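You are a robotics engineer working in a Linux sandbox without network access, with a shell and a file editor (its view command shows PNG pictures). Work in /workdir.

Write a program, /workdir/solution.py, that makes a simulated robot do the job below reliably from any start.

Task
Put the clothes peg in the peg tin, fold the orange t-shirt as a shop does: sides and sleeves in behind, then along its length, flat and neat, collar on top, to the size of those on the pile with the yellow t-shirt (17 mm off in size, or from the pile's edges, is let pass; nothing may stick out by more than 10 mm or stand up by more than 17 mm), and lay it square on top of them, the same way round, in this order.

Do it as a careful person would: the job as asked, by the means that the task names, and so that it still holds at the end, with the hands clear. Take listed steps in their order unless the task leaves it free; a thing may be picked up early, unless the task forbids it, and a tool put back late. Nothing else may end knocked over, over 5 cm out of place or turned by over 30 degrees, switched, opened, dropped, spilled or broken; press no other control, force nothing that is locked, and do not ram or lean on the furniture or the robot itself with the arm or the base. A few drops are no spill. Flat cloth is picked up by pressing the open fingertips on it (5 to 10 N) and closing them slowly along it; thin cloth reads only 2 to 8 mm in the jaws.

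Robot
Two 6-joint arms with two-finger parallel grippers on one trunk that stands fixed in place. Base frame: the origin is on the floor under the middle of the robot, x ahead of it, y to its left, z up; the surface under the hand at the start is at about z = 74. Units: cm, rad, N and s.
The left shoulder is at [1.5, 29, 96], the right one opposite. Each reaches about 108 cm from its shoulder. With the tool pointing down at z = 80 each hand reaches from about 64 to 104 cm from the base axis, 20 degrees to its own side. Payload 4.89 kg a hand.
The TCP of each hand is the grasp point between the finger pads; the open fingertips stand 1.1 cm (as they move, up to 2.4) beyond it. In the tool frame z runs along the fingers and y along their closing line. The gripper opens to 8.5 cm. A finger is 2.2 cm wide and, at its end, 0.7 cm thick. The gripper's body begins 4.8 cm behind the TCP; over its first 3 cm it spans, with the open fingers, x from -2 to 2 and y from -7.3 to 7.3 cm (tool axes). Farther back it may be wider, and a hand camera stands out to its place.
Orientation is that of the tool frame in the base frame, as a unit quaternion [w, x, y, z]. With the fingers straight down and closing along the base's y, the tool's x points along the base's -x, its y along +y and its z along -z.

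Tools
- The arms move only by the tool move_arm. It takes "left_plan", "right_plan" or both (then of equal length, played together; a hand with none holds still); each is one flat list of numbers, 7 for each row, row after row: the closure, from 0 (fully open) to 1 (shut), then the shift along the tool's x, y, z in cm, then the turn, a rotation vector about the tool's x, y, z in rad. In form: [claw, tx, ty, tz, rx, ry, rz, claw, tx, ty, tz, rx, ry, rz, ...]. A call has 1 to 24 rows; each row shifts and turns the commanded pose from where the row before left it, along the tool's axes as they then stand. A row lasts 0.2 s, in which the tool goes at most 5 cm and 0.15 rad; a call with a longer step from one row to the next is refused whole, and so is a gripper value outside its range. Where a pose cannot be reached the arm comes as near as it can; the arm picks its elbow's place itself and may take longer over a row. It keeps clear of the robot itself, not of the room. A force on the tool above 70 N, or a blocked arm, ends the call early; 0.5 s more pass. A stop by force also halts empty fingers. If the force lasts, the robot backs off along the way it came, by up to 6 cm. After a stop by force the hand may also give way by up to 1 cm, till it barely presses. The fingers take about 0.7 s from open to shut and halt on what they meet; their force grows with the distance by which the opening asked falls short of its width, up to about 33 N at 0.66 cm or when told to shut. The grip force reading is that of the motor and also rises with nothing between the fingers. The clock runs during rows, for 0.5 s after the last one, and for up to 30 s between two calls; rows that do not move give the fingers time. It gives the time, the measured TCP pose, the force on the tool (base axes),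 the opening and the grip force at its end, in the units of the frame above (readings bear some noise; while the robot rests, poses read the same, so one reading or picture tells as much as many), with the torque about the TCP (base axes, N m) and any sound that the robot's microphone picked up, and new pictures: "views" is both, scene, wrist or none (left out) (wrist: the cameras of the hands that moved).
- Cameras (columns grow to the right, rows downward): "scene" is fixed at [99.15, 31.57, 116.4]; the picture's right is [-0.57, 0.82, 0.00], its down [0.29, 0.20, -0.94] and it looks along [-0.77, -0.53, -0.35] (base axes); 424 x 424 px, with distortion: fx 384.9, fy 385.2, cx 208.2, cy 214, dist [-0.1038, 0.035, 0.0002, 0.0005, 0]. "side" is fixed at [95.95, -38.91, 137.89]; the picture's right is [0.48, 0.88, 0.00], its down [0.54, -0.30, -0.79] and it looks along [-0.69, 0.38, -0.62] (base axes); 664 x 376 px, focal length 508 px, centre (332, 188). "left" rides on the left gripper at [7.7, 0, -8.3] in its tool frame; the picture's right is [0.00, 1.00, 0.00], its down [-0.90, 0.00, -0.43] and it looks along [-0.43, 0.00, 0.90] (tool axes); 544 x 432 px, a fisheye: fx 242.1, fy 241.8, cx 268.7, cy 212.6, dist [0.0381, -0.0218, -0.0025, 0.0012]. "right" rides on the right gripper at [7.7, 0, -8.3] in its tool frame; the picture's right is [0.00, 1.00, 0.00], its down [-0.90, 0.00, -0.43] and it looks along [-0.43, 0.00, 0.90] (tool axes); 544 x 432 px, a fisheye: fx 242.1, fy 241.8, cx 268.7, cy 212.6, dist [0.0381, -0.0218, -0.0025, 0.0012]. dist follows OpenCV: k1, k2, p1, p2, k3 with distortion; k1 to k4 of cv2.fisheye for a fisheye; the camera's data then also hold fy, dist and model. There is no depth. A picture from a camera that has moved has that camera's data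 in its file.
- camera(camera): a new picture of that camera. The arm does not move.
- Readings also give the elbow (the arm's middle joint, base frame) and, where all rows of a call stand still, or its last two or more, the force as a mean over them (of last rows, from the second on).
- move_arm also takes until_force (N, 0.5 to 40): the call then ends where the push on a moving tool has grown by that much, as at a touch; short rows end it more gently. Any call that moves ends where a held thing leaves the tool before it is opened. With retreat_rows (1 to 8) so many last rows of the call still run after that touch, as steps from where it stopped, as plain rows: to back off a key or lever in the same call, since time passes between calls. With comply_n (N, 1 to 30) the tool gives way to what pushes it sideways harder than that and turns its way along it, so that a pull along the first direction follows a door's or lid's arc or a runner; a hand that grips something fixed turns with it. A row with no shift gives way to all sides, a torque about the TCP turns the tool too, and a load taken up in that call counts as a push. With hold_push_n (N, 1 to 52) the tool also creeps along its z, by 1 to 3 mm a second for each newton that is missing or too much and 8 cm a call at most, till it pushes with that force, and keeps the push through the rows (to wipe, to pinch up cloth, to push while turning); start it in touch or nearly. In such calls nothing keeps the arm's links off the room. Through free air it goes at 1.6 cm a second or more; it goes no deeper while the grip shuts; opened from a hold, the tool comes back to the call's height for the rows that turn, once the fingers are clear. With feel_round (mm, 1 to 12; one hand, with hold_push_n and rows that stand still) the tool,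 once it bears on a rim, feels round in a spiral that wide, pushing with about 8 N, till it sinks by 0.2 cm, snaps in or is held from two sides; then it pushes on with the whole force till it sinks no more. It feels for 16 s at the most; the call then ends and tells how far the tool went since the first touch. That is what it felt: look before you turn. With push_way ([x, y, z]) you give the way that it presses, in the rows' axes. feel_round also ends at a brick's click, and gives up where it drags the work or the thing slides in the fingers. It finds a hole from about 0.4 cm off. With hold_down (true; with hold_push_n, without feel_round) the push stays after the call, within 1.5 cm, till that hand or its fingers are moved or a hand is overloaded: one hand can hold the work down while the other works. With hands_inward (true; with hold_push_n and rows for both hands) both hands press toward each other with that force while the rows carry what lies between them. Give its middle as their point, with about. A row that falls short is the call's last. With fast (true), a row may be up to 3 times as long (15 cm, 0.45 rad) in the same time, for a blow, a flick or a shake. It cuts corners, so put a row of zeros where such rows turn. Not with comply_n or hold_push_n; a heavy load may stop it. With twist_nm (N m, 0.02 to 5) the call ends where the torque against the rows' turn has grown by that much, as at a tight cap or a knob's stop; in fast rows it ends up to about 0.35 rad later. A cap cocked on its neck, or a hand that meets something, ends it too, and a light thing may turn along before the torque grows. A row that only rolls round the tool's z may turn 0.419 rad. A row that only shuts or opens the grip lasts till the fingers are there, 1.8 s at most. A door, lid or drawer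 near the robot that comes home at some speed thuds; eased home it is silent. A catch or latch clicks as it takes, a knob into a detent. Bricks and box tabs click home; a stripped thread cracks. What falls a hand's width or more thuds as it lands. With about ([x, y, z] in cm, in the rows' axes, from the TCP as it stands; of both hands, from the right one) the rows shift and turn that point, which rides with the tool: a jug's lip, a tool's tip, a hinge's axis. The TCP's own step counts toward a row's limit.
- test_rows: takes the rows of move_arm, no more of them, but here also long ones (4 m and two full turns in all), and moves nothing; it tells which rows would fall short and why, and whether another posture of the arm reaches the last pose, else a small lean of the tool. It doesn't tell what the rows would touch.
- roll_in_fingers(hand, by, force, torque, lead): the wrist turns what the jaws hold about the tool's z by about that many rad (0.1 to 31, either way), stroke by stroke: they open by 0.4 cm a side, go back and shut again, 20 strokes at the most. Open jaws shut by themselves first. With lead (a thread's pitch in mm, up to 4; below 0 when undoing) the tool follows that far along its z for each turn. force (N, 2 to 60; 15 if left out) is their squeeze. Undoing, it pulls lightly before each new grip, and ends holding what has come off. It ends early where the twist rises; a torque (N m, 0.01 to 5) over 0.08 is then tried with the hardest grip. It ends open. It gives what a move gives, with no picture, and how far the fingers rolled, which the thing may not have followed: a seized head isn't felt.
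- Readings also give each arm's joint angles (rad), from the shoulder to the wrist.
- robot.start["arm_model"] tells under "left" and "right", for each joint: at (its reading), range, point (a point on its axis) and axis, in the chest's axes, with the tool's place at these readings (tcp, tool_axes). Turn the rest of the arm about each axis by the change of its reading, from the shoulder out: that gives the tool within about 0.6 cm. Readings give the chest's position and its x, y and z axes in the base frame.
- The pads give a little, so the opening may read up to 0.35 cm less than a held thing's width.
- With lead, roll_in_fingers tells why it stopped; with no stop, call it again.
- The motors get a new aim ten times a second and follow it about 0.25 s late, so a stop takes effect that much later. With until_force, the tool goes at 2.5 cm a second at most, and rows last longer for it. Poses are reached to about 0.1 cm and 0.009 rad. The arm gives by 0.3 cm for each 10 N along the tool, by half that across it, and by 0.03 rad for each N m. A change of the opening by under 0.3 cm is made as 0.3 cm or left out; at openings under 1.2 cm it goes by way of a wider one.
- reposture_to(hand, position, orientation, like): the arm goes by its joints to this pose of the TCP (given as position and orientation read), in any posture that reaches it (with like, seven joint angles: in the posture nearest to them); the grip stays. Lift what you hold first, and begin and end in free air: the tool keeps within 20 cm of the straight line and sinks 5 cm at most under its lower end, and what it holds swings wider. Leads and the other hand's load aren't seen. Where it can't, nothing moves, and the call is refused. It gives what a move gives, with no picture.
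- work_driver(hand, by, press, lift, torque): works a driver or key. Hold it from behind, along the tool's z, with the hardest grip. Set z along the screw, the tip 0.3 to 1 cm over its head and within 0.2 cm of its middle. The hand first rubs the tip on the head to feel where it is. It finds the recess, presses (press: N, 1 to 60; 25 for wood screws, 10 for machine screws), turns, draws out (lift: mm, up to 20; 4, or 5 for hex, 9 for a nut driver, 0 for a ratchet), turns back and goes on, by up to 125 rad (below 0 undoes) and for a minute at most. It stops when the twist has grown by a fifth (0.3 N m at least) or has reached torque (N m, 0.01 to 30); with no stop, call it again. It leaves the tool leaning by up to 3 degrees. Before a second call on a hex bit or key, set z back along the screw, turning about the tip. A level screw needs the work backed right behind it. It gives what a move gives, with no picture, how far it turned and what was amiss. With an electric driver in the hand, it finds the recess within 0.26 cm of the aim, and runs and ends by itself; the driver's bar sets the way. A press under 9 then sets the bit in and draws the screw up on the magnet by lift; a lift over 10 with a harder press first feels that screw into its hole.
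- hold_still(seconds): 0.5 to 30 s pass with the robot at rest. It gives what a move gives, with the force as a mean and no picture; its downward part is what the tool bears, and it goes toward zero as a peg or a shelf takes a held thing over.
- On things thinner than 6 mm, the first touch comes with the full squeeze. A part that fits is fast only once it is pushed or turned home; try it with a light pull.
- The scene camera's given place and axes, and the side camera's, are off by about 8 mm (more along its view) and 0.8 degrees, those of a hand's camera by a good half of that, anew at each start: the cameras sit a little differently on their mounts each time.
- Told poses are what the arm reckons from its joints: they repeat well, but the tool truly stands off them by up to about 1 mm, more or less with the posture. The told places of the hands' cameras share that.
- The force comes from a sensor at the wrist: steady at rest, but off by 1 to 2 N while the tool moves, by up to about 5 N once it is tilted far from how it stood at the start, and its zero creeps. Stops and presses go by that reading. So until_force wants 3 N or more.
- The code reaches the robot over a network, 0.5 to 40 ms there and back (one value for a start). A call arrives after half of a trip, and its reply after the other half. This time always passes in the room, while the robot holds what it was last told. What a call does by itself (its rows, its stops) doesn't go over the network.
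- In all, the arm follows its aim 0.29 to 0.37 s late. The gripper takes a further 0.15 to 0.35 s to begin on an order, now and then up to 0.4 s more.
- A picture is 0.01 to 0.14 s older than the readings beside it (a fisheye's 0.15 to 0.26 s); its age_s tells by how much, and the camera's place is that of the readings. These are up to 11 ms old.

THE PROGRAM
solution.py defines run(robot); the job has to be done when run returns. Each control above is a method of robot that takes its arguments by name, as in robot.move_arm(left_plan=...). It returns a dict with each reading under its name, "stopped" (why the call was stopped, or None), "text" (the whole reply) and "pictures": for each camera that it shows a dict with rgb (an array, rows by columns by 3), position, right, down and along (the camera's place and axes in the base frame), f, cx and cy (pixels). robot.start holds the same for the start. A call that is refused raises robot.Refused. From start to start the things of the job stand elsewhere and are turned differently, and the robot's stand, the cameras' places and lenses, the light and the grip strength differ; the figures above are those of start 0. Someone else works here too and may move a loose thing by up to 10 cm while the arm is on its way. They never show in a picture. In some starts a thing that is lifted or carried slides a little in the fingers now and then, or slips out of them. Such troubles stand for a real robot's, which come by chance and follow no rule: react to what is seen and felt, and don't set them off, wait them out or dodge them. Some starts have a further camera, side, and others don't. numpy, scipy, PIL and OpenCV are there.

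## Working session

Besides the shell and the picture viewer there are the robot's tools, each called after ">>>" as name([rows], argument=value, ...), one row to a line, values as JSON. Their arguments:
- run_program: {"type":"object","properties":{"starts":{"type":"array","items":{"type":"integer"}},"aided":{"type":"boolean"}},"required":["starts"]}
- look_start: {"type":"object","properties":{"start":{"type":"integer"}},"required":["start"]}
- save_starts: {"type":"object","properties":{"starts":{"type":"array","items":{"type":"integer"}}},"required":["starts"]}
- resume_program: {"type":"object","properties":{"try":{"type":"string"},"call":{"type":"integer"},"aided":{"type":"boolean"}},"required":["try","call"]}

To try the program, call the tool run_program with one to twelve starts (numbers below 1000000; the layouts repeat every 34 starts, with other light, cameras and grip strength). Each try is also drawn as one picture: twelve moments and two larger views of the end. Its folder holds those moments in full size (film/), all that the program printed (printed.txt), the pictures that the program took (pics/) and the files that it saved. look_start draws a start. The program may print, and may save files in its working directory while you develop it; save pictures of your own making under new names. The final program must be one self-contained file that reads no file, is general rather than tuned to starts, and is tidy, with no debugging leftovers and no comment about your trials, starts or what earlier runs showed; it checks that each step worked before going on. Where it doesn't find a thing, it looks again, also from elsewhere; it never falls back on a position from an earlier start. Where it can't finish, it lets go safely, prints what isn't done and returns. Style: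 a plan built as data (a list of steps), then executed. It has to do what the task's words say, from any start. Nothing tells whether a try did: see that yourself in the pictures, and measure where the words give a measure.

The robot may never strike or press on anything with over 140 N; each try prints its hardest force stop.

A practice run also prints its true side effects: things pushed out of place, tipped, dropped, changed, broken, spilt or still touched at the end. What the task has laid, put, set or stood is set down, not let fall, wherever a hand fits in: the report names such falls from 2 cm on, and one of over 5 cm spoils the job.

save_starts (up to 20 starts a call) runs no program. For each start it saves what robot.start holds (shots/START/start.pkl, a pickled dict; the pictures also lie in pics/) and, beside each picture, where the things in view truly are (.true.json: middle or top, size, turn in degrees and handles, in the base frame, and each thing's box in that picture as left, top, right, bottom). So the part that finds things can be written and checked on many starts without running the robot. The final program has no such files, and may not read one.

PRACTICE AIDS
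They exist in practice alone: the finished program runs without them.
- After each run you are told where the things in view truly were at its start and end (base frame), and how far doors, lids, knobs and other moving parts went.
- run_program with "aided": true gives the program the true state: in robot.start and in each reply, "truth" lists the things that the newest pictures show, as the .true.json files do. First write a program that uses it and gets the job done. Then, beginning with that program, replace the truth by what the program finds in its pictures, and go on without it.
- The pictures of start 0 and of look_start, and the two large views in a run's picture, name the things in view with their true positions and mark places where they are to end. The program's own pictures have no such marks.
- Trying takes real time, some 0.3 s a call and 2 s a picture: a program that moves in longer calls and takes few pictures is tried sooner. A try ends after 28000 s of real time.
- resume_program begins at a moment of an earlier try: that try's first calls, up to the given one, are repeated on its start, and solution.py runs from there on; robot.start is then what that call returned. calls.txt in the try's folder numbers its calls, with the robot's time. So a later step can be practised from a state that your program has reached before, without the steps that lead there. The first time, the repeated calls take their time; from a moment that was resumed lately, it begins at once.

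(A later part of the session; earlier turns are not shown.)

```bash
cd /workdir; cat src/d_handling.py src/e_table.py
```

```text
# ---------------------------------------------------------------- handling cloth

# One fingertip stands on the cloth at the anchor; the other comes from outward of it and sweeps the cloth's end up to it.
# Of the two ways round that the hand can do so, the one nearer to yaw is preferred.
Bite = namedtuple("Bite", "anchor outward yaw")


def ways_to_bite(hand, bite):
    """Efforts, tool axes and balls of the easiest poses in reach whose fingertips are level and close about along outward."""
    leans, efforts, axes = np.arange(-40, 41, 4), [], []
    for swerve, flip in itertools.product(range(-40, 41, 8), (90, -90)):
        yaw = bearing(bite.outward) + flip
        efforts.extend(leans ** 2 / 20 + swerve ** 2 / 10 + 0.1 * abs(wrap(yaw - bite.yaw)))
        axes.extend(leaned(pointing_down(yaw + swerve), leans, heading(yaw + swerve)))
    efforts, axes = np.array(efforts), np.array(axes)
    arm = posture(hand, at(bite.anchor + 1.5 * bite.outward, TABLE + 3.5), axes)
    ways = np.flatnonzero((arm.spare >= 1.6) & (np.abs(arm.roll) < 155) & (arm.room > 31))
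    if not len(ways):
        raise Trouble(f"the {hand} hand cannot pinch at {np.round(bite.anchor)}")
    ways = ways[np.argsort(efforts[ways])[:200]]
    return efforts[ways], axes[ways], arm.balls[ways]


def easiest_axes(bites):
    """For each hand, the tool axes for its bite; two hands keep clear of each other."""
    efforts, axes, balls = zip(*(ways_to_bite(hand, bite) for hand, bite in bites.items()))
    chosen = [0]
    if len(bites) == 2:
        both = np.where([gap(left, balls[1]) > 1.8 for left in balls[0]], efforts[0][:, None] + efforts[1], np.inf)
        if np.isinf(both.min()):
            raise Trouble("the hands are in each other's way")
        chosen = np.unravel_index(both.argmin(), both.shape)
    return {hand: ways[index] for hand, ways, index in zip(bites, axes, chosen)}


def sweep_up(arms, bites, axes, opening, thickness, push):
    """Presses the open fingertips on the cloth and closes them along it."""
    spots, sweeps = {}, {}
    for hand, bite in bites.items():
        closing, pointing = axes[hand][:2, 1], axes[hand][:2, 2]
        sweeps[hand] = closing * np.sign(closing @ bite.outward)
        spots[hand] = at(bite.anchor + sweeps[hand] * opening / 2 + unit(pointing) * min(0.8, 3 * norm(pointing)),
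                         TABLE + thickness + 1.1 * norm(pointing))
    arms.travel({hand: (*reachable(hand, spots[hand] + 7 * UP, axes[hand]), opening) for hand in bites})
    arms.move({hand: [(spots[hand] + 3.5 * UP, axes[hand])] for hand in bites}, rest=1)
    unloaded = {hand: arms.force(hand)[2] for hand in bites}
    arms.move({hand: [(spots[hand] - 0.1 * UP,)] for hand in bites}, step=0.5, until_force=6)
    for _ in range(16):
        felt = {hand: arms.force(hand)[2] - unloaded[hand] for hand in bites}
        if all(abs(force - push) < 1.8 for force in felt.values()):
            break
        arms.move({hand: [(arms.tip(hand) + UP * (-0.25 if force < 1 else min((force - push) / 28, 0.5)),)]
                   for hand, force in felt.items()}, rest=1)
    rise = 0.02 * opening + 0.006 * opening ** 2   # the fingertips reach farther as they close
    widths = [*np.linspace(opening, 1.3, max(2, round(opening / 0.8)))[1:], 0.0]
    arms.move({hand: [(arms.tip(hand) + (1 - width / opening) * at(-sweeps[hand] * (opening - 0.3) / 2, rise), None, width)
                      for width in widths] for hand in bites}, rest=3)


def pinch(arms, bites, opening, thickness=0.2):
    """Takes the cloth; a hand that closes on nothing tries once more, wider and firmer."""
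    axes = easiest_axes(bites)
    sweep_up(arms, bites, axes, opening, thickness, 4.5)
    again = {hand: bite._replace(anchor=bite.anchor - 0.5 * bite.outward) for hand, bite in bites.items() if not arms.holds(hand)}
    if again:
        let_go(arms, dict.fromkeys(again, (0, 0)))
        sweep_up(arms, again, axes, opening + 1.2, thickness, 6.5)
    if not all(map(arms.holds, bites)):
        let_go(arms, {hand: 1.5 * bite.outward for hand, bite in bites.items()})
        raise Missed("the fingers did not get the cloth")


def check_held(arms, hands):
    for hand in hands:
        if not arms.holds(hand):
            raise Trouble(f"the cloth has slipped from the {hand} hand")


def let_go(arms, brushes, opening=2.6, rise=0.0):
    """Opens the fingers and takes them away, first by a level brush that lays the pinched end of the cloth down."""
    starts = {hand: arms.tip(hand) + UP * abs(arms.axes(hand)[2, 1]) * opening / 2 for hand in brushes}
    arms.move({hand: [(starts[hand], None, opening)] for hand in brushes})
    arms.move({hand: [reachable(hand, starts[hand] + at(brush, z - norm(arms.axes(hand)[:2, 2])), arms.axes(hand))
                      for z in (rise, 7)] for hand, brush in brushes.items()}, step=3)


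def bar_poses(frame, z, half, yaws, clear=2.2):
    """The poses of both hands at the ends of a level bar; their fingers point inward as far as the arms need."""
    for inward in range(0, 37, 3):
        poses = [reachable(hand, at(frame.world((0, SIDE[hand] * half)), z),
                           leaned(pointing_down(yaws[hand] + frame.angle), inward, -SIDE[hand] * frame.left))
                 for hand in HANDS]
        if gap(*(posture(hand, *pose).balls for hand, pose in zip(HANDS, poses))) > clear:
            return poses
    raise Trouble("the hands are in each other's way")


class Span:
    """Both hands as they hold the cloth: the two ends of a level bar, which is moved by a frame on its middle."""

    def __init__(self, arms):
        left, right = (arms.tip(hand)[:2] for hand in HANDS)
        self.arms, self.z = arms, arms.tip("left")[2]
        self.frame = Frame((left + right) / 2, bearing(left - right) - 90)
        self.half = norm(left - right) / 2
        self.yaws = {hand: yaw_of(arms.axes(hand)) - self.frame.angle for hand in HANDS}

    def move(self, stations, **options):
        """Goes through a list of (frame, height), turning by small steps."""
        path = []
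        for frame, z in stations:
            turn = wrap(frame.angle - self.frame.angle)
            for share in np.linspace(0, 1, int(abs(turn) / 15) + 2)[1:]:
                between = Frame(self.frame.origin + share * (frame.origin - self.frame.origin), self.frame.angle + share * turn)
                path.append(bar_poses(between, self.z + share * (z - self.z), self.half, self.yaws))
            self.frame, self.z = frame, z
        self.arms.move(dict(zip(HANDS, zip(*path))), **options)
        check_held(self.arms, HANDS)

    def tauten(self, most, pull=1.2):
        """Takes the hands apart till the cloth between them pulls, or to a half spacing of most."""
        def tension():
            self.move([(self.frame, self.z)], rest=2)
            return (self.arms.force("right") - self.arms.force("left"))[:2] @ self.frame.left / 2

        slack = tension()
        while self.half < most:
            self.half += 0.3
            if tension() - slack > pull:
                break


# ---------------------------------------------------------------- the work table

AHEAD, ASIDE = (1, 0), (0, 1)

# One of the hands has to get to the point, and to pinch there along closing unless that is None.
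Task = namedtuple("Task", "hands point closing")
# Both hands have to get, at once, so far ahead, so far to their sides and so high over the table.
Hold = namedtuple("Hold", "ahead aside height closing", defaults=[None])


def can_hold(frame, holds):
    cameras_outward = {hand: -90 * SIDE[hand] for hand in HANDS}
    try:
        return all(bar_poses(frame.moved(hold.ahead), TABLE + hold.height, hold.aside, cameras_outward, 5.0) for hold in holds)
    except Trouble:
        return False


class Bench:
    """The arms with their cameras, and what they have found out about the table."""

    def __init__(self, robot):
        self.arms = Arms(robot)
        self.mounts = {hand: np.zeros(6) for hand in HANDS}
        self.shirt = np.mean([self.arms.tip(hand)[:2] for hand in HANDS], 0)   # where it was last seen or laid
        self.edge = Frame(self.shirt - (22, 0), 0)
        self.peg = self.tin = self.pile = None
        self.pile_home = None                                                  # where the pile stood, if it had to be moved
        self.axis = None                                                       # the shirt's frame, once it lies flat
        self.area = self.free = None                                           # a grid, and where it shows nothing in the way
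        self.refuge = self.shirt, 10                                           # where to set down what is held, and from how high
        self.last_look = None, None

    def view(self, hand):
        return View(self.arms.picture(hand), self.mounts[hand], self.arms.width(hand))

    def colours(self, view, grid, z):
        return Colours(view, self.edge, grid, z)

    def parked(self, hand, target):
        """A pose off to the hand's own side, out of the other's way and view."""
        y = SIDE[hand] * max(SIDE[hand] * target[1] + 42, 16)
        return reachable(hand, at((np.clip(target[0] - 10, 48, 62), y), TABLE + 30), pointing_down(-15 * SIDE[hand]))

    def look(self, hand, target, height=48, yaw=0, opening=FULL_OPENING, park=True):
        """A view from so high over the target, or from as near to that as the arm gets."""
        if park and norm(self.arms.tip(OTHER[hand])[:2] - self.arms.tip(hand)[:2]) < 25:
            self.arms.travel({each: self.parked(each, self.arms.tip(hand)[:2] + (0, -20 * SIDE[each])) for each in HANDS})
        outward = outward_of(hand, target)
        for back in sorted(range(-30, 70, 3), key=abs):
            axes = leaned(pointing_down(yaw), np.degrees(np.arctan2(back, height)), outward)
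            tip = at(target - back * outward - 0.15 * height * heading(yaw), TABLE + height) - axes @ CAMERA
            arm = posture(hand, tip, axes)
            if arm.spare > 1.8 and arm.room > 33 and abs(arm.roll) < 165:
                break
        else:
            raise Trouble(f"the {hand} camera does not get over {np.round(target)}")
        goals = {hand: (tip, axes, opening)}
        if park:
            goals[OTHER[hand]] = self.parked(OTHER[hand], target)
        self.arms.travel(goals, rest=1)
        return self.view(hand)

    def nearer_hand(self, xy):
        return min(HANDS, key=lambda hand: norm(xy - SHOULDER[hand][:2]))

    def search(self, finder, near, what, height=48, hand=None):
        """What a finder makes of a view near a place; where it finds nothing, it gets views from elsewhere."""
        for offset, yaw in (((0, 0), 0), ((0, 0), 70), ((0, 16), 0), ((0, -16), 0), ((14, 0), 0), ((-10, 0), -70)):
            target = near + offset
            found = finder(self.look(hand or self.nearer_hand(target), target, height, yaw))
            if found is not None:
                return found
            height, hand = 48, None
        raise Trouble(f"the {what} is not to be seen")

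    def see_shirt(self, z=TABLE + 0.4):
        """The whole of the shirt's silhouette on a level; a new view is taken unless the arms stand as at the last one."""
        def finder(view):
            colours = self.colours(view, Grid(self.shirt, 40, 5), z)
            shape = find_shirt(colours, self.shirt)
            if shape is not None:
                self.shirt = shape.centre
                if not (colours.grid.grown(shape.mask, 0.6) & ~colours.valid).any():
                    self.last_look = self.arms.reading, view
                    return shape
            return None

        reading, view = self.last_look
        hand = "right" if z < TABLE + 3 else None
        return reading is self.arms.reading and finder(view) or self.search(finder, self.shirt, "orange shirt", 50, hand)

    def pile_in(self, view):
        return find_pile([self.colours(view, Grid(self.pile.frame.origin, 32, 6), self.pile.top - 0.8)], self.pile)

    def see_pile(self):
        self.pile = self.search(self.pile_in, self.pile.frame.origin, "pile", 42)

    def beside_things(self, margin):
        """The part of the area that is clear of the pile and the tin by a margin."""
        things = ((self.pile.frame, (self.pile.length / 2, self.pile.width / 2)), (self.tin, (TIN_SIDE / 2,) * 2))
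        return np.all([(np.abs(frame.local(self.area.places)) - half).max(-1) > margin for frame, half in things], 0)

    def map_table(self, views):
        """Notes where most views show the table bare, but for the things of the job."""
        self.area = Grid(self.edge.world((25, -5)), 70, 2)
        seen, taken = np.zeros((2, self.area.size, self.area.size))
        for view in views:
            colours = self.colours(view, self.area, TABLE)
            steep = norm(self.area.places - view.position[:2]) < 1.25 * (view.position[2] - TABLE)
            shown = steep & colours.on_table & ~self.area.grown(~colours.valid, 1)
            shirt = find_shirt(colours, self.shirt)
            seen += shown
            taken += shown & ~colours.plain() & (shirt is None or ~self.area.grown(shirt.mask, 3))
        self.free = (seen > 0) & ~self.area.opened(taken > 0.45 * seen, 0.3)
        self.free |= ~self.beside_things(3) | (norm(self.area.places - self.peg.origin) < 7)

    def room_for(self, footprint, tasks, holds, angles, edge_gaps):
        """The frame in which a footprint, given by its left half, lies best on the bare table and the hands work best."""
        footprint = np.vstack([spaced(footprint, 4) * (1, share) for share in np.linspace(-1, 1, 9)])
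        tasks = tasks + [Task([hand], (hold.ahead, SIDE[hand] * hold.aside), hold.closing) for hold in holds for hand in HANDS]
        clearance = self.area.depth(self.free & self.beside_things(0) | (self.edge.local(self.area.places)[..., 0] < 1))
        origins = self.edge.world(list(itertools.product(range(-8, 30), range(-50, 30))))
        costs = np.zeros((len(angles), len(origins)))
        for cost, angle in zip(costs, angles):
            turn = Frame((0, 0), self.edge.angle + angle)
            points = origins[:, None] + turn.world(footprint)
            gaps = self.edge.local(points)[..., 0].min(1)
            cost += 4 * np.maximum(0, 3 - self.area.sample(clearance, points).min(1)) ** 2
            cost += 1.5 * (gaps - np.clip(gaps, *edge_gaps)) ** 2 + 0.0006 * (angle - angles[0]) ** 2
            cost += 0.001 * norm(points.mean(1) - self.shirt) ** 2
            for hands, point, closing in tasks:
                places, line = origins + turn.world(point), None if closing is None else turn.world(closing)
                lean = np.min([strain(hand, places, line) for hand in hands], 0)
                cost += lean ** 2 + 40 * np.maximum(0, lean - 3.6) ** 2
        for _ in range(200):
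            i, j = np.unravel_index(costs.argmin(), costs.shape)
            frame = Frame(origins[j], self.edge.angle + angles[i])
            if can_hold(frame, holds):
                self.refuge = frame.world(footprint.mean(0)), 48
                return frame
            costs[i, norm(origins - origins[j]) < 2.1] = np.inf
        raise Trouble("there is no room for the shirt within reach")
```

```bash
cd /workdir; cat src/f_steps.py
```

```text
# ---------------------------------------------------------------- the table and the peg

def survey(bench):
    """Looks the table over with both hand cameras, sets them right against each other and finds the things."""
    def shirt_in(view):
        shape = find_shirt(bench.colours(view, Grid(bench.shirt, 60, 2), TABLE + 3), bench.shirt)
        return shape and shape.centre

    found = [centre for centre in (shirt_in(bench.view(hand)) for hand in HANDS) if centre is not None]
    bench.shirt = min(found, key=lambda centre: norm(centre - bench.shirt)) if found else bench.search(shirt_in, bench.shirt, "orange shirt")
    stations = [("left", (2, 26), 48, 0), ("left", (0, 8), 34, -100), ("left", (4, 6), 44, 60),
                ("right", (-2, 6), 46, 85), ("right", (12, -16), 48, 0), ("right", (0, -14), 32, -90)]
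    pictures = [(hand, bench.look(hand, bench.shirt + offset, height, yaw).picture) for hand, offset, height, yaw in stations]
    bench.mounts = calibrated_mounts(pictures, bench.shirt)
    views = [View(picture, bench.mounts[hand]) for hand, picture in pictures]
    bench.shirt = next(centre for centre in (*map(shirt_in, views[3:]), bench.shirt) if centre is not None)
    bench.edge = find_edge(views, bench.shirt)

    def sought(finder, z, what):
        grid = Grid(bench.edge.world((25, 15)), 42, 4)
        return (finder([bench.colours(view, grid, z) for view in views[:4]])
                or bench.search(lambda view: finder([bench.colours(view, grid, z)]), bench.edge.world((20, 22)), what))

    bench.pile = sought(find_pile, TABLE + 3.4, "pile")
    bench.tin = sought(lambda plans: next(filter(None, map(find_tin, plans)), None), TABLE + 3, "peg tin")
    bench.peg = sought(lambda plans: find_peg(plans, bench.shirt), TABLE + 1, "clothes peg")
    bench.map_table(views)


def tin_in(bench, view):
    return find_tin(bench.colours(view, Grid(bench.tin.origin, 24, 5), TABLE + 3.5))


def peg_is_in_tin(bench):
    def finder(view):
        tin = tin_in(bench, view)
        if tin is None:
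            return None
        bench.tin = tin
        colours = bench.colours(view, Grid(tin.origin, 6, 6), TABLE + 1.4)
        wood = (colours.red > -0.2) & (colours.yellow > -0.05) & (norm(colours.grid.places - tin.origin) < 4.6)
        return colours.grid.area(colours.grid.opened(wood, 0.2)) > 3

    return bench.search(finder, bench.tin.origin, "peg tin", 28)


def take_peg(bench):
    """Picks the peg up, after a last look from close above it; gives the hand that holds it."""
    arms = bench.arms

    def finder(view):
        return find_peg([bench.colours(view, Grid(bench.peg.origin, 24, 6), TABLE + 1)], bench.peg.origin)

    bench.peg = bench.search(finder, bench.peg.origin, "clothes peg", 32, "left")
    for _ in range(4):
        hand = "left" if norm(bench.peg.origin - SHOULDER["left"][:2]) < 88 else "right"
        yaw = (bench.peg.angle + 110) % 180 - 110
        arms.travel({hand: (*reachable(hand, at(bench.peg.origin, TABLE + 11), pointing_down(yaw)), 4.4),
                     OTHER[hand]: bench.parked(OTHER[hand], bench.peg.origin)}, rest=1)
        aimed, seen = bench.peg, finder(bench.view(hand))
        bench.peg = seen or bench.search(finder, aimed.origin, "clothes peg", 32)
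        if seen and norm(seen.origin - aimed.origin) < 1.5:
            break
    else:
        raise Trouble("the clothes peg does not show in one place")
    bench.refuge = bench.peg.origin, 10
    axes = pointing_down(yaw + (bench.peg.angle - yaw + 90) % 180 - 90)
    arms.move({hand: [reachable(hand, at(bench.peg.origin, TABLE + 3), axes)]})
    arms.move({hand: [(at(bench.peg.origin, TABLE + 0.35),)]}, until_force=8)
    arms.move({hand: [(None, None, 0.0)]})
    if not 0.9 < arms.width(hand) < 2.4:
        let_go(arms, {hand: (0, 0)}, 4.4)
        raise Trouble("the peg is not in the jaws")
    arms.move({hand: [(arms.tip(hand) + 9 * UP,)]})
    return hand


def put_peg_in_tin(bench):
    """Sets the peg down on the tin's floor, from corner to corner."""
    arms = bench.arms
    if peg_is_in_tin(bench):
        return
    hand = take_peg(bench)
    for _ in range(4):
        aimed = bench.tin
        seen = (tin_in(bench, bench.look(hand, aimed.origin, 27, -15 * SIDE[hand], None, park=False))
                or tin_in(bench, bench.look(hand, aimed.origin, 45, 0, None, park=False)))
        if seen is None:
            raise Trouble("the peg tin is not to be seen")
        bench.tin = seen
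        if norm(seen.origin - aimed.origin) < 2.5:
            break
    axes = pointing_down((bench.tin.angle + 15 * SIDE[hand]) % 90 - 45 - 15 * SIDE[hand])
    arms.move({hand: [reachable(hand, at(bench.tin.origin, z), axes) for z in (TABLE + 8, TABLE + 5)]})
    arms.move({hand: [(at(bench.tin.origin, TABLE + 0.85),)]}, until_force=5)
    if arms.tip(hand)[2] > TABLE + 2.2:
        raise Trouble("the peg does not get down into the tin")
    let_go(arms, {hand: (0, 0)}, 3.4)


# ---------------------------------------------------------------- spreading the shirt

def loose_end(shape):
    """A bite at the corner of the cloth that sticks out farthest, along its more open side."""
    rays = shape.outline - shape.centre
    corner = np.argmax(norm(rays) + 0.15 * rays @ heading(-60))
    tip = shape.outline[corner]
    sides = []
    for way in (1, -1):
        run = np.roll(shape.outline, -corner, 0)[::way]
        near, far = (run[np.argmax(norm(run - tip) * (np.arange(len(run)) > 0) > cm)] for cm in (4, 6.5))
        along = unit(near - tip)
        sides.append((norm(far - shape.centre), Bite(tip + 4.0 * along + 1.9 * way * across(along), -along, -40)))
    return max(sides, key=lambda side: side[0])[1]


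def stretch_out(bench, shape):
    """Draws the shirt out by a loose end, takes the end that trails, and lays it down taut over the table's edge."""
    arms = bench.arms
    line = bench.room_for([(-4, 13), (10, 14), (25, 12), (45, 4)], [Task(["left"], (0, 7), ASIDE), Task(["right"], (43, 0), None)],
                          [], (-90, -80, -70), (2, 4))
    pinch(arms, {"right": loose_end(shape)}, 4.2)
    axes = pointing_down(line.angle)
    arms.move({"right": [reachable("right", at(arms.tip("right"), TABLE + 24), arms.axes("right"))]})
    arms.travel({"right": reachable("right", at(line.origin, TABLE + 50), axes)}, rest=3)
    arms.move({"right": [reachable("right", at(line.world((ahead, 0)), TABLE + height), axes)
                         for ahead, height in ((0, 43), (21.5, 23), (43, 3.5))]})
    check_held(arms, ["right"])
    view = bench.look("left", line.world((-3, 3)), 40, line.angle, park=False)
    trail = find_shirt(bench.colours(view, Grid(line.origin, 26, 6), TABLE + 0.8), line.world((8, 0)))
    if trail is None:
        raise Trouble("the trailing end of the shirt is not to be seen")
    local = line.local(trail.outline)
    end = trail.outline[np.argmin(local[:, 0] + np.maximum(0, 4 - local[:, 1]) * 2)]
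    pinch(arms, {"left": Bite(end + 2.0 * line.ahead - 2.1 * line.left, line.left, line.angle)}, 4.2)

    lay = bench.room_for([(0, 17), (16, 17), (22, 24), (28, 23), (39, 19)], [], [Hold(0, 21, 38), Hold(37, 15, 1.5)],
                         (0, 5, -5, 10), (-4, -4))
    span = Span(arms)
    span.half = min(span.half, 20.4)
    span.move([(span.frame, TABLE + 22), (lay.moved(8), TABLE + 38), (lay, TABLE + 38)])
    span.tauten(21.8)
    span.move([(lay, TABLE + 30), (lay.moved(13), TABLE + 26), (lay.moved(28), TABLE + 11.6)])
    span.half = 15
    span.move([(lay.moved(37), TABLE + 1.5)])
    let_go(arms, dict.fromkeys(HANDS, (0, 0)), 4.2)
    bench.shirt = lay.world((24, 0))


def lay_by_hem(bench, shape, hem):
    """Lifts the shirt by both corners of its hem and lays it where the hands can fold it."""
    arms = bench.arms
    tasks = [Task(HANDS, (40, 15 * way), ASIDE) for way in (1, -1)]
    holds = [Hold(-2, 14.5, 45.5), Hold(40, 14.5, 1), Hold(41.5, 6, 1, AHEAD), Hold(0.5, 6, 2), Hold(18.5, 6.5, 1, AHEAD)]
    lay = bench.room_for([NECK_POINT, SHOULDER_POINT, (11, 22), (18, 24), (20, BODY_HALF), (SHIRT_LENGTH, BODY_HALF)], tasks,
                         holds, (0, -10, *range(10, 71, 10)), (2, 20))
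    upright = np.sign(hem.left[1])
    bites = {}
    for hand in HANDS:
        way = upright * SIDE[hand]
        side = hem.local(shape.edge(hem.world((-4, 0)), way * hem.left))[1] - way * 1.4
        anchor = shape.edge(hem.world((-8, side)), hem.ahead) - 2.2 * hem.ahead
        bites[hand] = Bite(anchor, hem.ahead, bearing(upright * hem.ahead) - lay.angle - 1)
    pinch(arms, bites, 3.2)
    span = Span(arms)
    hang = lay.moved(-2)
    span.move([(Frame(span.frame.origin - 4 * hem.ahead, span.frame.angle), TABLE + 8), (hang.moved(14), TABLE + 31),
               (hang.moved(4), TABLE + 45.5), (hang, TABLE + 45.5)])
    span.tauten(BODY_HALF + 1)
    span.half -= 0.6
    span.move([(hang, TABLE + 39), (lay.moved(34), TABLE + 6), (lay.moved(40.3), TABLE + 0.7)], rest=1)
    let_go(arms, dict.fromkeys(HANDS, 3 * lay.ahead))
    bench.shirt = lay.world((21, 0))


def spread_shirt(bench):
    """Brings the shirt to lie flat and face down, with its hem away from the robot."""
    lays = 0
    for _ in range(7):
        shape = bench.see_shirt()
        axis, hem = find_flat_shirt(shape), find_hem(shape)
        if lays and axis is not None and not shape.face_up:
            bench.axis = axis
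            return
        lays = lays + 1 if hem is not None and lays < 2 else 0
        if lays:
            lay_by_hem(bench, shape, hem)
        else:
            stretch_out(bench, shape)
    raise Trouble("the shirt does not get flat")


# ---------------------------------------------------------------- folding

def fold_over(bench, anchor, outward, crease, draw, height):
    """Pinches an edge and lays it over a crease so far beside the shirt's middle line, drawn toward the collar by so much."""
    arms, axis = bench.arms, bench.axis
    hand = bench.nearer_hand(anchor)
    arms.travel({OTHER[hand]: bench.parked(OTHER[hand], axis.world((20, 0)))})
    pinch(arms, {hand: Bite(anchor, outward, axis.angle)}, 2.8)
    along, aside = axis.local(anchor)
    target = axis.world((along - draw, 2 * crease - aside))
    middle, spoke = (anchor + target) / 2, (anchor - target) / 2
    yaw = yaw_of(arms.axes(hand))
    mirror = yaw + (2 * (axis.angle - yaw) + 90) % 180 - 90
    arms.move({hand: [reachable(hand, at(middle + spoke * np.cos(angle), TABLE + np.interp(angle, (0, np.pi), (0.6, height))
                                         + 0.9 * norm(spoke) * np.sin(angle)), pointing_down(yaw if angle < 1.5 else mirror))
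                      for angle in np.radians([30, 60, 90, 120, 150, 180])]}, step=3, rest=1)
    check_held(arms, [hand])
    return hand


def fold_side(bench, way):
    """Folds a side in by its corner of the hem."""
    axis, shape = bench.axis, bench.see_shirt()
    outward = way * axis.left
    anchor = shape.edge(axis.world((SHIRT_LENGTH - 3, 0)), outward) - 2.0 * outward
    anchor = shape.edge(anchor - 8 * axis.ahead, axis.ahead) - 2.4 * axis.ahead
    hand = fold_over(bench, anchor, outward, way * (bench.pile.width / 2 - HEM_IN), -0.3, 1.1)
    let_go(bench.arms, {hand: -1.5 * outward}, rise=0.3)


HEM_IN, SLEEVE_BITE, SLEEVE_DRAW, SLEEVE_IN, STRIP_IN = 1.7, 3.3, 2.5, 1.8, 0.4


def fold_sleeve(bench, way, height):
    """Folds a sleeve in by its outer edge, near the armpit's end of it, and draws it on till the shoulder is narrow enough."""
    arms, axis, shape = bench.arms, bench.axis, bench.see_shirt()
    local = axis.local(shape.outline) * (1, way)
    local = local[local[:, 0] < 25]
    station = np.clip(local[local[:, 1] > local[:, 1].max() - 4.5, 0].max() - SLEEVE_BITE, 11, 16.5)
    ends = [shape.edge(axis.world((station + shift, 0)), way * axis.left) for shift in (-1.2, 0, 1.2)]
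    outward = unit(way * axis.left + np.clip(way * (ends[0] - ends[2]) @ axis.left / 2.4, -0.2, 0.4) * axis.ahead)
    half = bench.pile.width / 2
    hand = fold_over(bench, ends[1] - 2.0 * outward, outward, way * (half - SLEEVE_IN), SLEEVE_DRAW, height)
    middle = axis.world((8, 4 * way))
    shoulder = find_shirt(bench.colours(bench.view(hand), Grid(middle, 16, 6), TABLE + 1.6), middle)
    excess = shoulder and (way * axis.local(shoulder.outline)[:, 1])[axis.local(shoulder.outline)[:, 0] < 11].max() - (half - STRIP_IN)
    if excess and excess > 0.2:
        arms.move({hand: [(arms.tip(hand) - at(min(excess, 0.9) * (1.5 * way * axis.left + 0.6 * axis.ahead), 0),)]}, step=2)
    let_go(arms, {hand: -1.5 * way * axis.left}, rise=0.3)


def folded_in(bench, way, stations, spare):
    """Whether a side of the shirt is no wider than the pile, with so much to spare, at stations along it."""
    reach = half_widths(bench.see_shirt(TABLE + 0.8), bench.axis, stations, [way])
    return bench.pile.width / 2 - 4.5 < reach.min() and reach.max() < bench.pile.width / 2 + spare


side_is_in = partial(folded_in, stations=(38, 40), spare=1.2)
sleeve_is_in = partial(folded_in, stations=range(5, 40, 2), spare=2.0)


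HEM_BITE, HEM_SHORT, PACKET_BITE = 2.0, -1.1, 3.5


def twin_bites(anchors, axis):
    """Bites for both hands at the far end of something that lies along an axis, with their cameras outward."""
    return {hand: Bite(anchors[hand], axis.ahead, axis.angle - 90 * SIDE[hand]) for hand in HANDS}


def fold_length(bench):
    """Takes the hem in both hands and lays it over to the collar."""
    arms = bench.arms
    shape = bench.see_shirt(TABLE + 0.9)
    axis = straightened(shape, bench.axis, (7, 10, 13, 16, 30, 34, 38))
    axis = axis.moved(axis.local(shape.outline)[:, 0].min() - NECK_POINT[0])
    aside = max(half_widths(shape, axis, [SHIRT_LENGTH - 2.5]).mean() - 2.2, 4.6)
    anchors = {hand: shape.edge(axis.world((30, SIDE[hand] * aside)), axis.ahead) - HEM_BITE * axis.ahead for hand in HANDS}
    pinch(arms, twin_bites(anchors, axis), HEM_BITE + 1.2, 0.3)
    span = Span(arms)
    span.half = norm(anchors["left"] - anchors["right"]) / 2 + 0.2
    start, end = axis.local(span.frame.origin)[0], HEM_SHORT + HEM_BITE
    middle, radius = (start + end) / 2, (start - end) / 2
    span.move([(axis.moved(middle + radius * np.cos(angle)), TABLE + 1.5 + 0.6 * radius * np.sin(angle))
               for angle in np.radians([30, 60, 90, 120, 150])] + [(axis.moved(end), TABLE + 1.8)], step=3.5, rest=1)
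    let_go(arms, dict.fromkeys(HANDS, -2.5 * axis.ahead))
    bench.axis, bench.shirt = axis, axis.world((10, 0))


def bounds(shape, frame):
    """The least and the greatest coordinates of a silhouette in a frame."""
    local = frame.local(shape.outline)
    return np.array([local.min(0), local.max(0)])


def has_pile_size(bench):
    shape = bench.see_shirt(TABLE + 1.1)
    size = np.ptp(bounds(shape, straightened(shape, bench.axis, (6, 9, 12, 15, 18))), axis=0)
    return (np.abs(size - (bench.pile.length, bench.pile.width)) < 2.2).all()


# ---------------------------------------------------------------- the pile

def shortfall(pile):
    """The shift that brings the pile's far corners within the reach of both hands."""
    spokes = [SHOULDER[hand][:2] - pile.frame.world((11.5, 6.5 * SIDE[hand])) for hand in HANDS]
    spoke = max(spokes, key=norm)
    return unit(spoke) * max(0, norm(spoke) - 106.8)


def pile_in_reach(bench):
    return not shortfall(bench.pile).any()


def draw_pile_near(bench):
    """Where the pile stands too far off, slides it nearer under the fingertips."""
    bench.see_pile()
    if pile_in_reach(bench):
        return
    arms, pile, shift = bench.arms, bench.pile, shortfall(bench.pile)
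    bench.pile_home = bench.pile_home or pile.frame
    hand = bench.nearer_hand(pile.frame.origin)
    spot = pile.frame.origin + unit(shift) * np.clip(norm(pile.frame.origin - SHOULDER[hand][:2]) - 96, 1, 8)
    tip, axes = reachable(hand, at(spot, pile.top + 3), pointing_down(bearing(outward_of(hand, spot))))
    arms.travel({hand: (*reachable(hand, tip + 4 * UP, axes), 7.0), OTHER[hand]: bench.parked(OTHER[hand], spot)})
    arms.move({hand: [(tip, axes)]})
    arms.move({hand: [(at(spot, pile.top - 2.5),)]}, step=0.5, until_force=10)
    arms.move({hand: [(arms.tip(hand) - 0.15 * UP,), (arms.tip(hand) + at(shift + 2 * unit(shift), -0.15),)]}, step=0.8)
    arms.move({hand: [(arms.tip(hand) + 8 * UP,)]})
    bench.pile = pile._replace(frame=Frame(pile.frame.origin + shift, pile.frame.angle))
    bench.see_pile()


def pile_is_home(bench):
    return bench.pile_home is None or norm(bench.pile.frame.origin - bench.pile_home.origin) < 2.5


def put_pile_back(bench):
    """Pushes the pile to where it stood, with both fingertips low down on one of its sides."""
    if pile_is_home(bench):
        return
    arms, pile = bench.arms, bench.pile
    shift, covered = bench.pile_home.origin - pile.frame.origin, norm(bench.shirt - pile.frame.origin) < 8
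    half = np.array([pile.length, pile.width]) / 2
    ray = pile.frame.local(pile.frame.origin - shift) / half
    face = np.abs(ray) == np.abs(ray).max()
    inward = unit(pile.frame.origin - pile.frame.world(ray * face))
    contact = pile.frame.world(np.where(face, np.sign(ray), np.clip(ray / np.abs(ray).max(), -0.55, 0.55)) * half) - 1.2 * inward
    hand = bench.nearer_hand(contact)
    axes = leaned(pointing_down(bearing(inward)), 22, inward)

    def pose(offset, height):
        return reachable(hand, at(contact + offset, TABLE + height), axes)

    arms.travel({hand: (*pose(-3 * inward, 14), 4.5), OTHER[hand]: bench.parked(OTHER[hand], pile.frame.origin)})
    arms.move({hand: [pose(-3 * inward, 7)]})
    arms.move({hand: [pose(-3 * inward, 0.7), pose(0, 0.7), pose(shift / 2, 0.7), pose(shift, 0.7)]}, until_force=20)
    arms.move({hand: [reachable(hand, arms.tip(hand) + at(-2.5 * inward, height), axes) for height in (0, 12)]})
    bench.pile = pile._replace(frame=Frame(pile.frame.origin + shift, pile.frame.angle))
    if covered:
        bench.shirt = bench.pile.frame.origin
        bench.pile = pile._replace(frame=Frame(bench.see_shirt(pile.top + 1.6).centre, pile.frame.angle))
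    else:
        bench.see_pile()


def lay_on_pile(bench):
    """Lifts the packet by its fold and lays it on the pile toward the robot, which turns it face up."""
    arms = bench.arms
    shape = bench.see_shirt(TABLE + 1.1)
    axis = straightened(shape, bench.axis, (6, 9, 12, 15, 18))
    if abs(bench.axis.local(axis.world((12, 0)))[1]) < 1.5:
        axis = bench.axis
    fold = np.mean([axis.local(shape.edge(axis.world((10, aside)), axis.ahead))[0] for aside in (-5, 0, 5)])
    length = fold - bounds(shape, axis)[0, 0] + 1.3
    grip = axis.moved(fold - PACKET_BITE)
    pinch(arms, twin_bites({hand: grip.world((0, 6.5 * SIDE[hand])) for hand in HANDS}, axis), PACKET_BITE + 1.5, 0.4)
    span = Span(arms)
    span.half = 6.65
    span.move([(grip.moved(-1.5), TABLE + 7), (grip.moved(-10.5), TABLE + 18), (grip.moved(-13.5), TABLE + 22),
               (grip.moved(-11.5), TABLE + 27)], step=3.5)
    for _ in range(3):
        pile, top = bench.pile.frame, bench.pile.top
        span.move([(pile.moved(length / 2), top + length - 1.5)], step=4, rest=1)
        seen = bench.pile_in(bench.view("left"))
        if seen is None or norm(seen.frame.origin - pile.origin) < 2:
            break
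        bench.pile = seen
    span.move([(pile.moved(length / 2 - 2.5), top + length - 6), (pile.moved(7.0 - length / 2), top + 3.8),
               (pile.moved(3.8 - length / 2), top + 1.1)], step=3, rest=1)
    let_go(arms, dict.fromkeys(HANDS, -3.5 * pile.ahead), rise=0.3)
    bench.shirt = pile.origin


def on_pile_within(bench, slack):
    """Whether the shirt lies face up with each of its edges so near to the pile's."""
    shape = bench.see_shirt(bench.pile.top + 1.6)
    off = bounds(shape, bench.pile.frame) - np.outer((-0.5, 0.5), (bench.pile.length, bench.pile.width))
    return shape.face_up and np.abs(off).max() < slack


lies_on_pile = partial(on_pile_within, slack=6.0)
lies_square = partial(on_pile_within, slack=2.0)


def relief(bench):
    """Places on the packet, short of its rim and its neck, and their heights."""
    centre = bench.pile.frame.origin
    views = [bench.look(bench.nearer_hand(centre), centre + (0, aside), 31) for aside in (-6, 6)]
    grid = Grid(centre, 17, 8)
    shape = find_shirt(bench.colours(views[0], grid, bench.pile.top + 2), centre)
    if shape is None:
        raise Trouble("the shirt is not on the pile")
    neck = bench.pile.frame.world((bench.pile.length / 2, 0))
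    inside = (shape.depths > 1.6) & (norm(grid.places - neck) > 5.5)
    heights = height_map(views, grid, bench.pile.top + np.arange(0, 6.5, 0.1)) * (shape.depths > 0.6)
    return grid.places[inside], ndimage.grey_opening(heights, 2 * grid.per_cm)[inside]


def pat_flat(bench):
    """Presses the highest parts of the packet down with the fingertips."""
    arms, hand = bench.arms, bench.nearer_hand(bench.pile.frame.origin)
    axes = pointing_down(bench.pile.frame.angle)
    for enough in (0.5, 0.8):
        places, heights = relief(bench)
        lofts = heights - np.median(heights)
        if np.percentile(lofts, 99) < enough:
            return
        for _ in range(4):
            if lofts.max() < 0.5:
                break
            spot = places[lofts > lofts.max() - 0.15]
            spot = spot[np.argmin(norm(spot - np.median(spot, 0)))]
            above = reachable(hand, at(spot, heights.max() + 1.5), axes)
            arms.travel({hand: (above[0] + 2 * UP, above[1], 1.4)})
            arms.move({hand: [above]})
            arms.move({hand: [(at(spot, bench.pile.top + 0.8),)]}, step=0.5, until_force=6)
            arms.move({hand: [(above[0] + 2 * UP,)]}, step=2)
            lofts[norm(places - spot) < 4] = 0


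# ---------------------------------------------------------------- the plan

def set_down(bench):
    """Lays whatever the hands hold down on the table, and opens them."""
    arms, (place, height) = bench.arms, bench.refuge
    carrier = next(filter(arms.holds, HANDS[::-1]), None)
    for hand in HANDS:
        if hand != carrier:
            let_go(arms, {hand: (0, 0)}, 4.2)
            arms.travel({hand: bench.parked(hand, place)})
    if carrier:
        axes = pointing_down(yaw_of(arms.axes(carrier)))
        arms.move({carrier: [reachable(carrier, at(xy, TABLE + z), axes)
                             for xy, z in ((arms.tip(carrier), height), (place, height), (place, 6))]})
        arms.move({carrier: [(at(place, TABLE + 0.4),)]}, until_force=4)
        let_go(arms, {carrier: (0, 0)}, 4.2)


# A step's action is followed by its check, if it has one. Each time that either fails, the next of the step's remedies
# names the step to go on from; when none is left, the plan is given up.
Step = namedtuple("Step", "aim action check remedies")
AGAIN = None
SPREAD = "spread the shirt face down"
PLAN = [
    Step("find the things on the table", survey, None, [AGAIN]),
    Step("put the peg in the tin", put_peg_in_tin, peg_is_in_tin, [AGAIN] * 5),
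    Step(SPREAD, spread_shirt, None, [AGAIN]),
    Step("fold the right side in", partial(fold_side, way=-1), partial(side_is_in, way=-1), [AGAIN, SPREAD]),
    Step("fold the left side in", partial(fold_side, way=1), partial(side_is_in, way=1), [AGAIN, SPREAD]),
    Step("fold the left sleeve in", partial(fold_sleeve, way=1, height=1.2), partial(sleeve_is_in, way=1), [AGAIN, SPREAD]),
    Step("fold the right sleeve in", partial(fold_sleeve, way=-1, height=1.9), partial(sleeve_is_in, way=-1), [AGAIN, SPREAD]),
    Step("fold the shirt along its length", fold_length, has_pile_size, [SPREAD]),
    Step("bring the pile within reach", draw_pile_near, pile_in_reach, [AGAIN] * 3),
    Step("lay the shirt on the pile", lay_on_pile, lies_on_pile, [SPREAD]),
    Step("have the shirt lie flat and square", pat_flat, lies_square, []),
]
CLEARING_UP = [
    Step("leave the pile where it stood", put_pile_back, pile_is_home, [AGAIN] * 2),
]


def succeeds(bench, aim, action, check=None):
    """Does an action and checks it; one that only missed its hold is repeated at once."""
    for _ in range(3):
        try:
            action(bench)
            if check and not check(bench):
                raise Trouble("the result is not as it should be")
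            return True
        except Trouble as trouble:
            print(f"Could not {aim}: {trouble}.")
            if not isinstance(trouble, Missed):
                break
    return False


def carry_out(bench, plan):
    """Goes through the steps of a plan; gives the aims that it did not get to."""
    aims, remedies = [step.aim for step in plan], [list(step.remedies) for step in plan]
    index = 0
    while index < len(plan):
        aim, action, check, _ = plan[index]
        if succeeds(bench, aim, action, check):
            index += 1
            continue
        succeeds(bench, "set down what the hands hold", set_down)
        if not remedies[index]:
            break
        index = aims.index(remedies[index].pop(0) or aim)
    return aims[index:]


def run(robot):
    bench = Bench(robot)
    undone = carry_out(bench, PLAN) + carry_out(bench, CLEARING_UP)
    print("Not done: " + "; ".join(undone) + "." if undone else "Done.")
```

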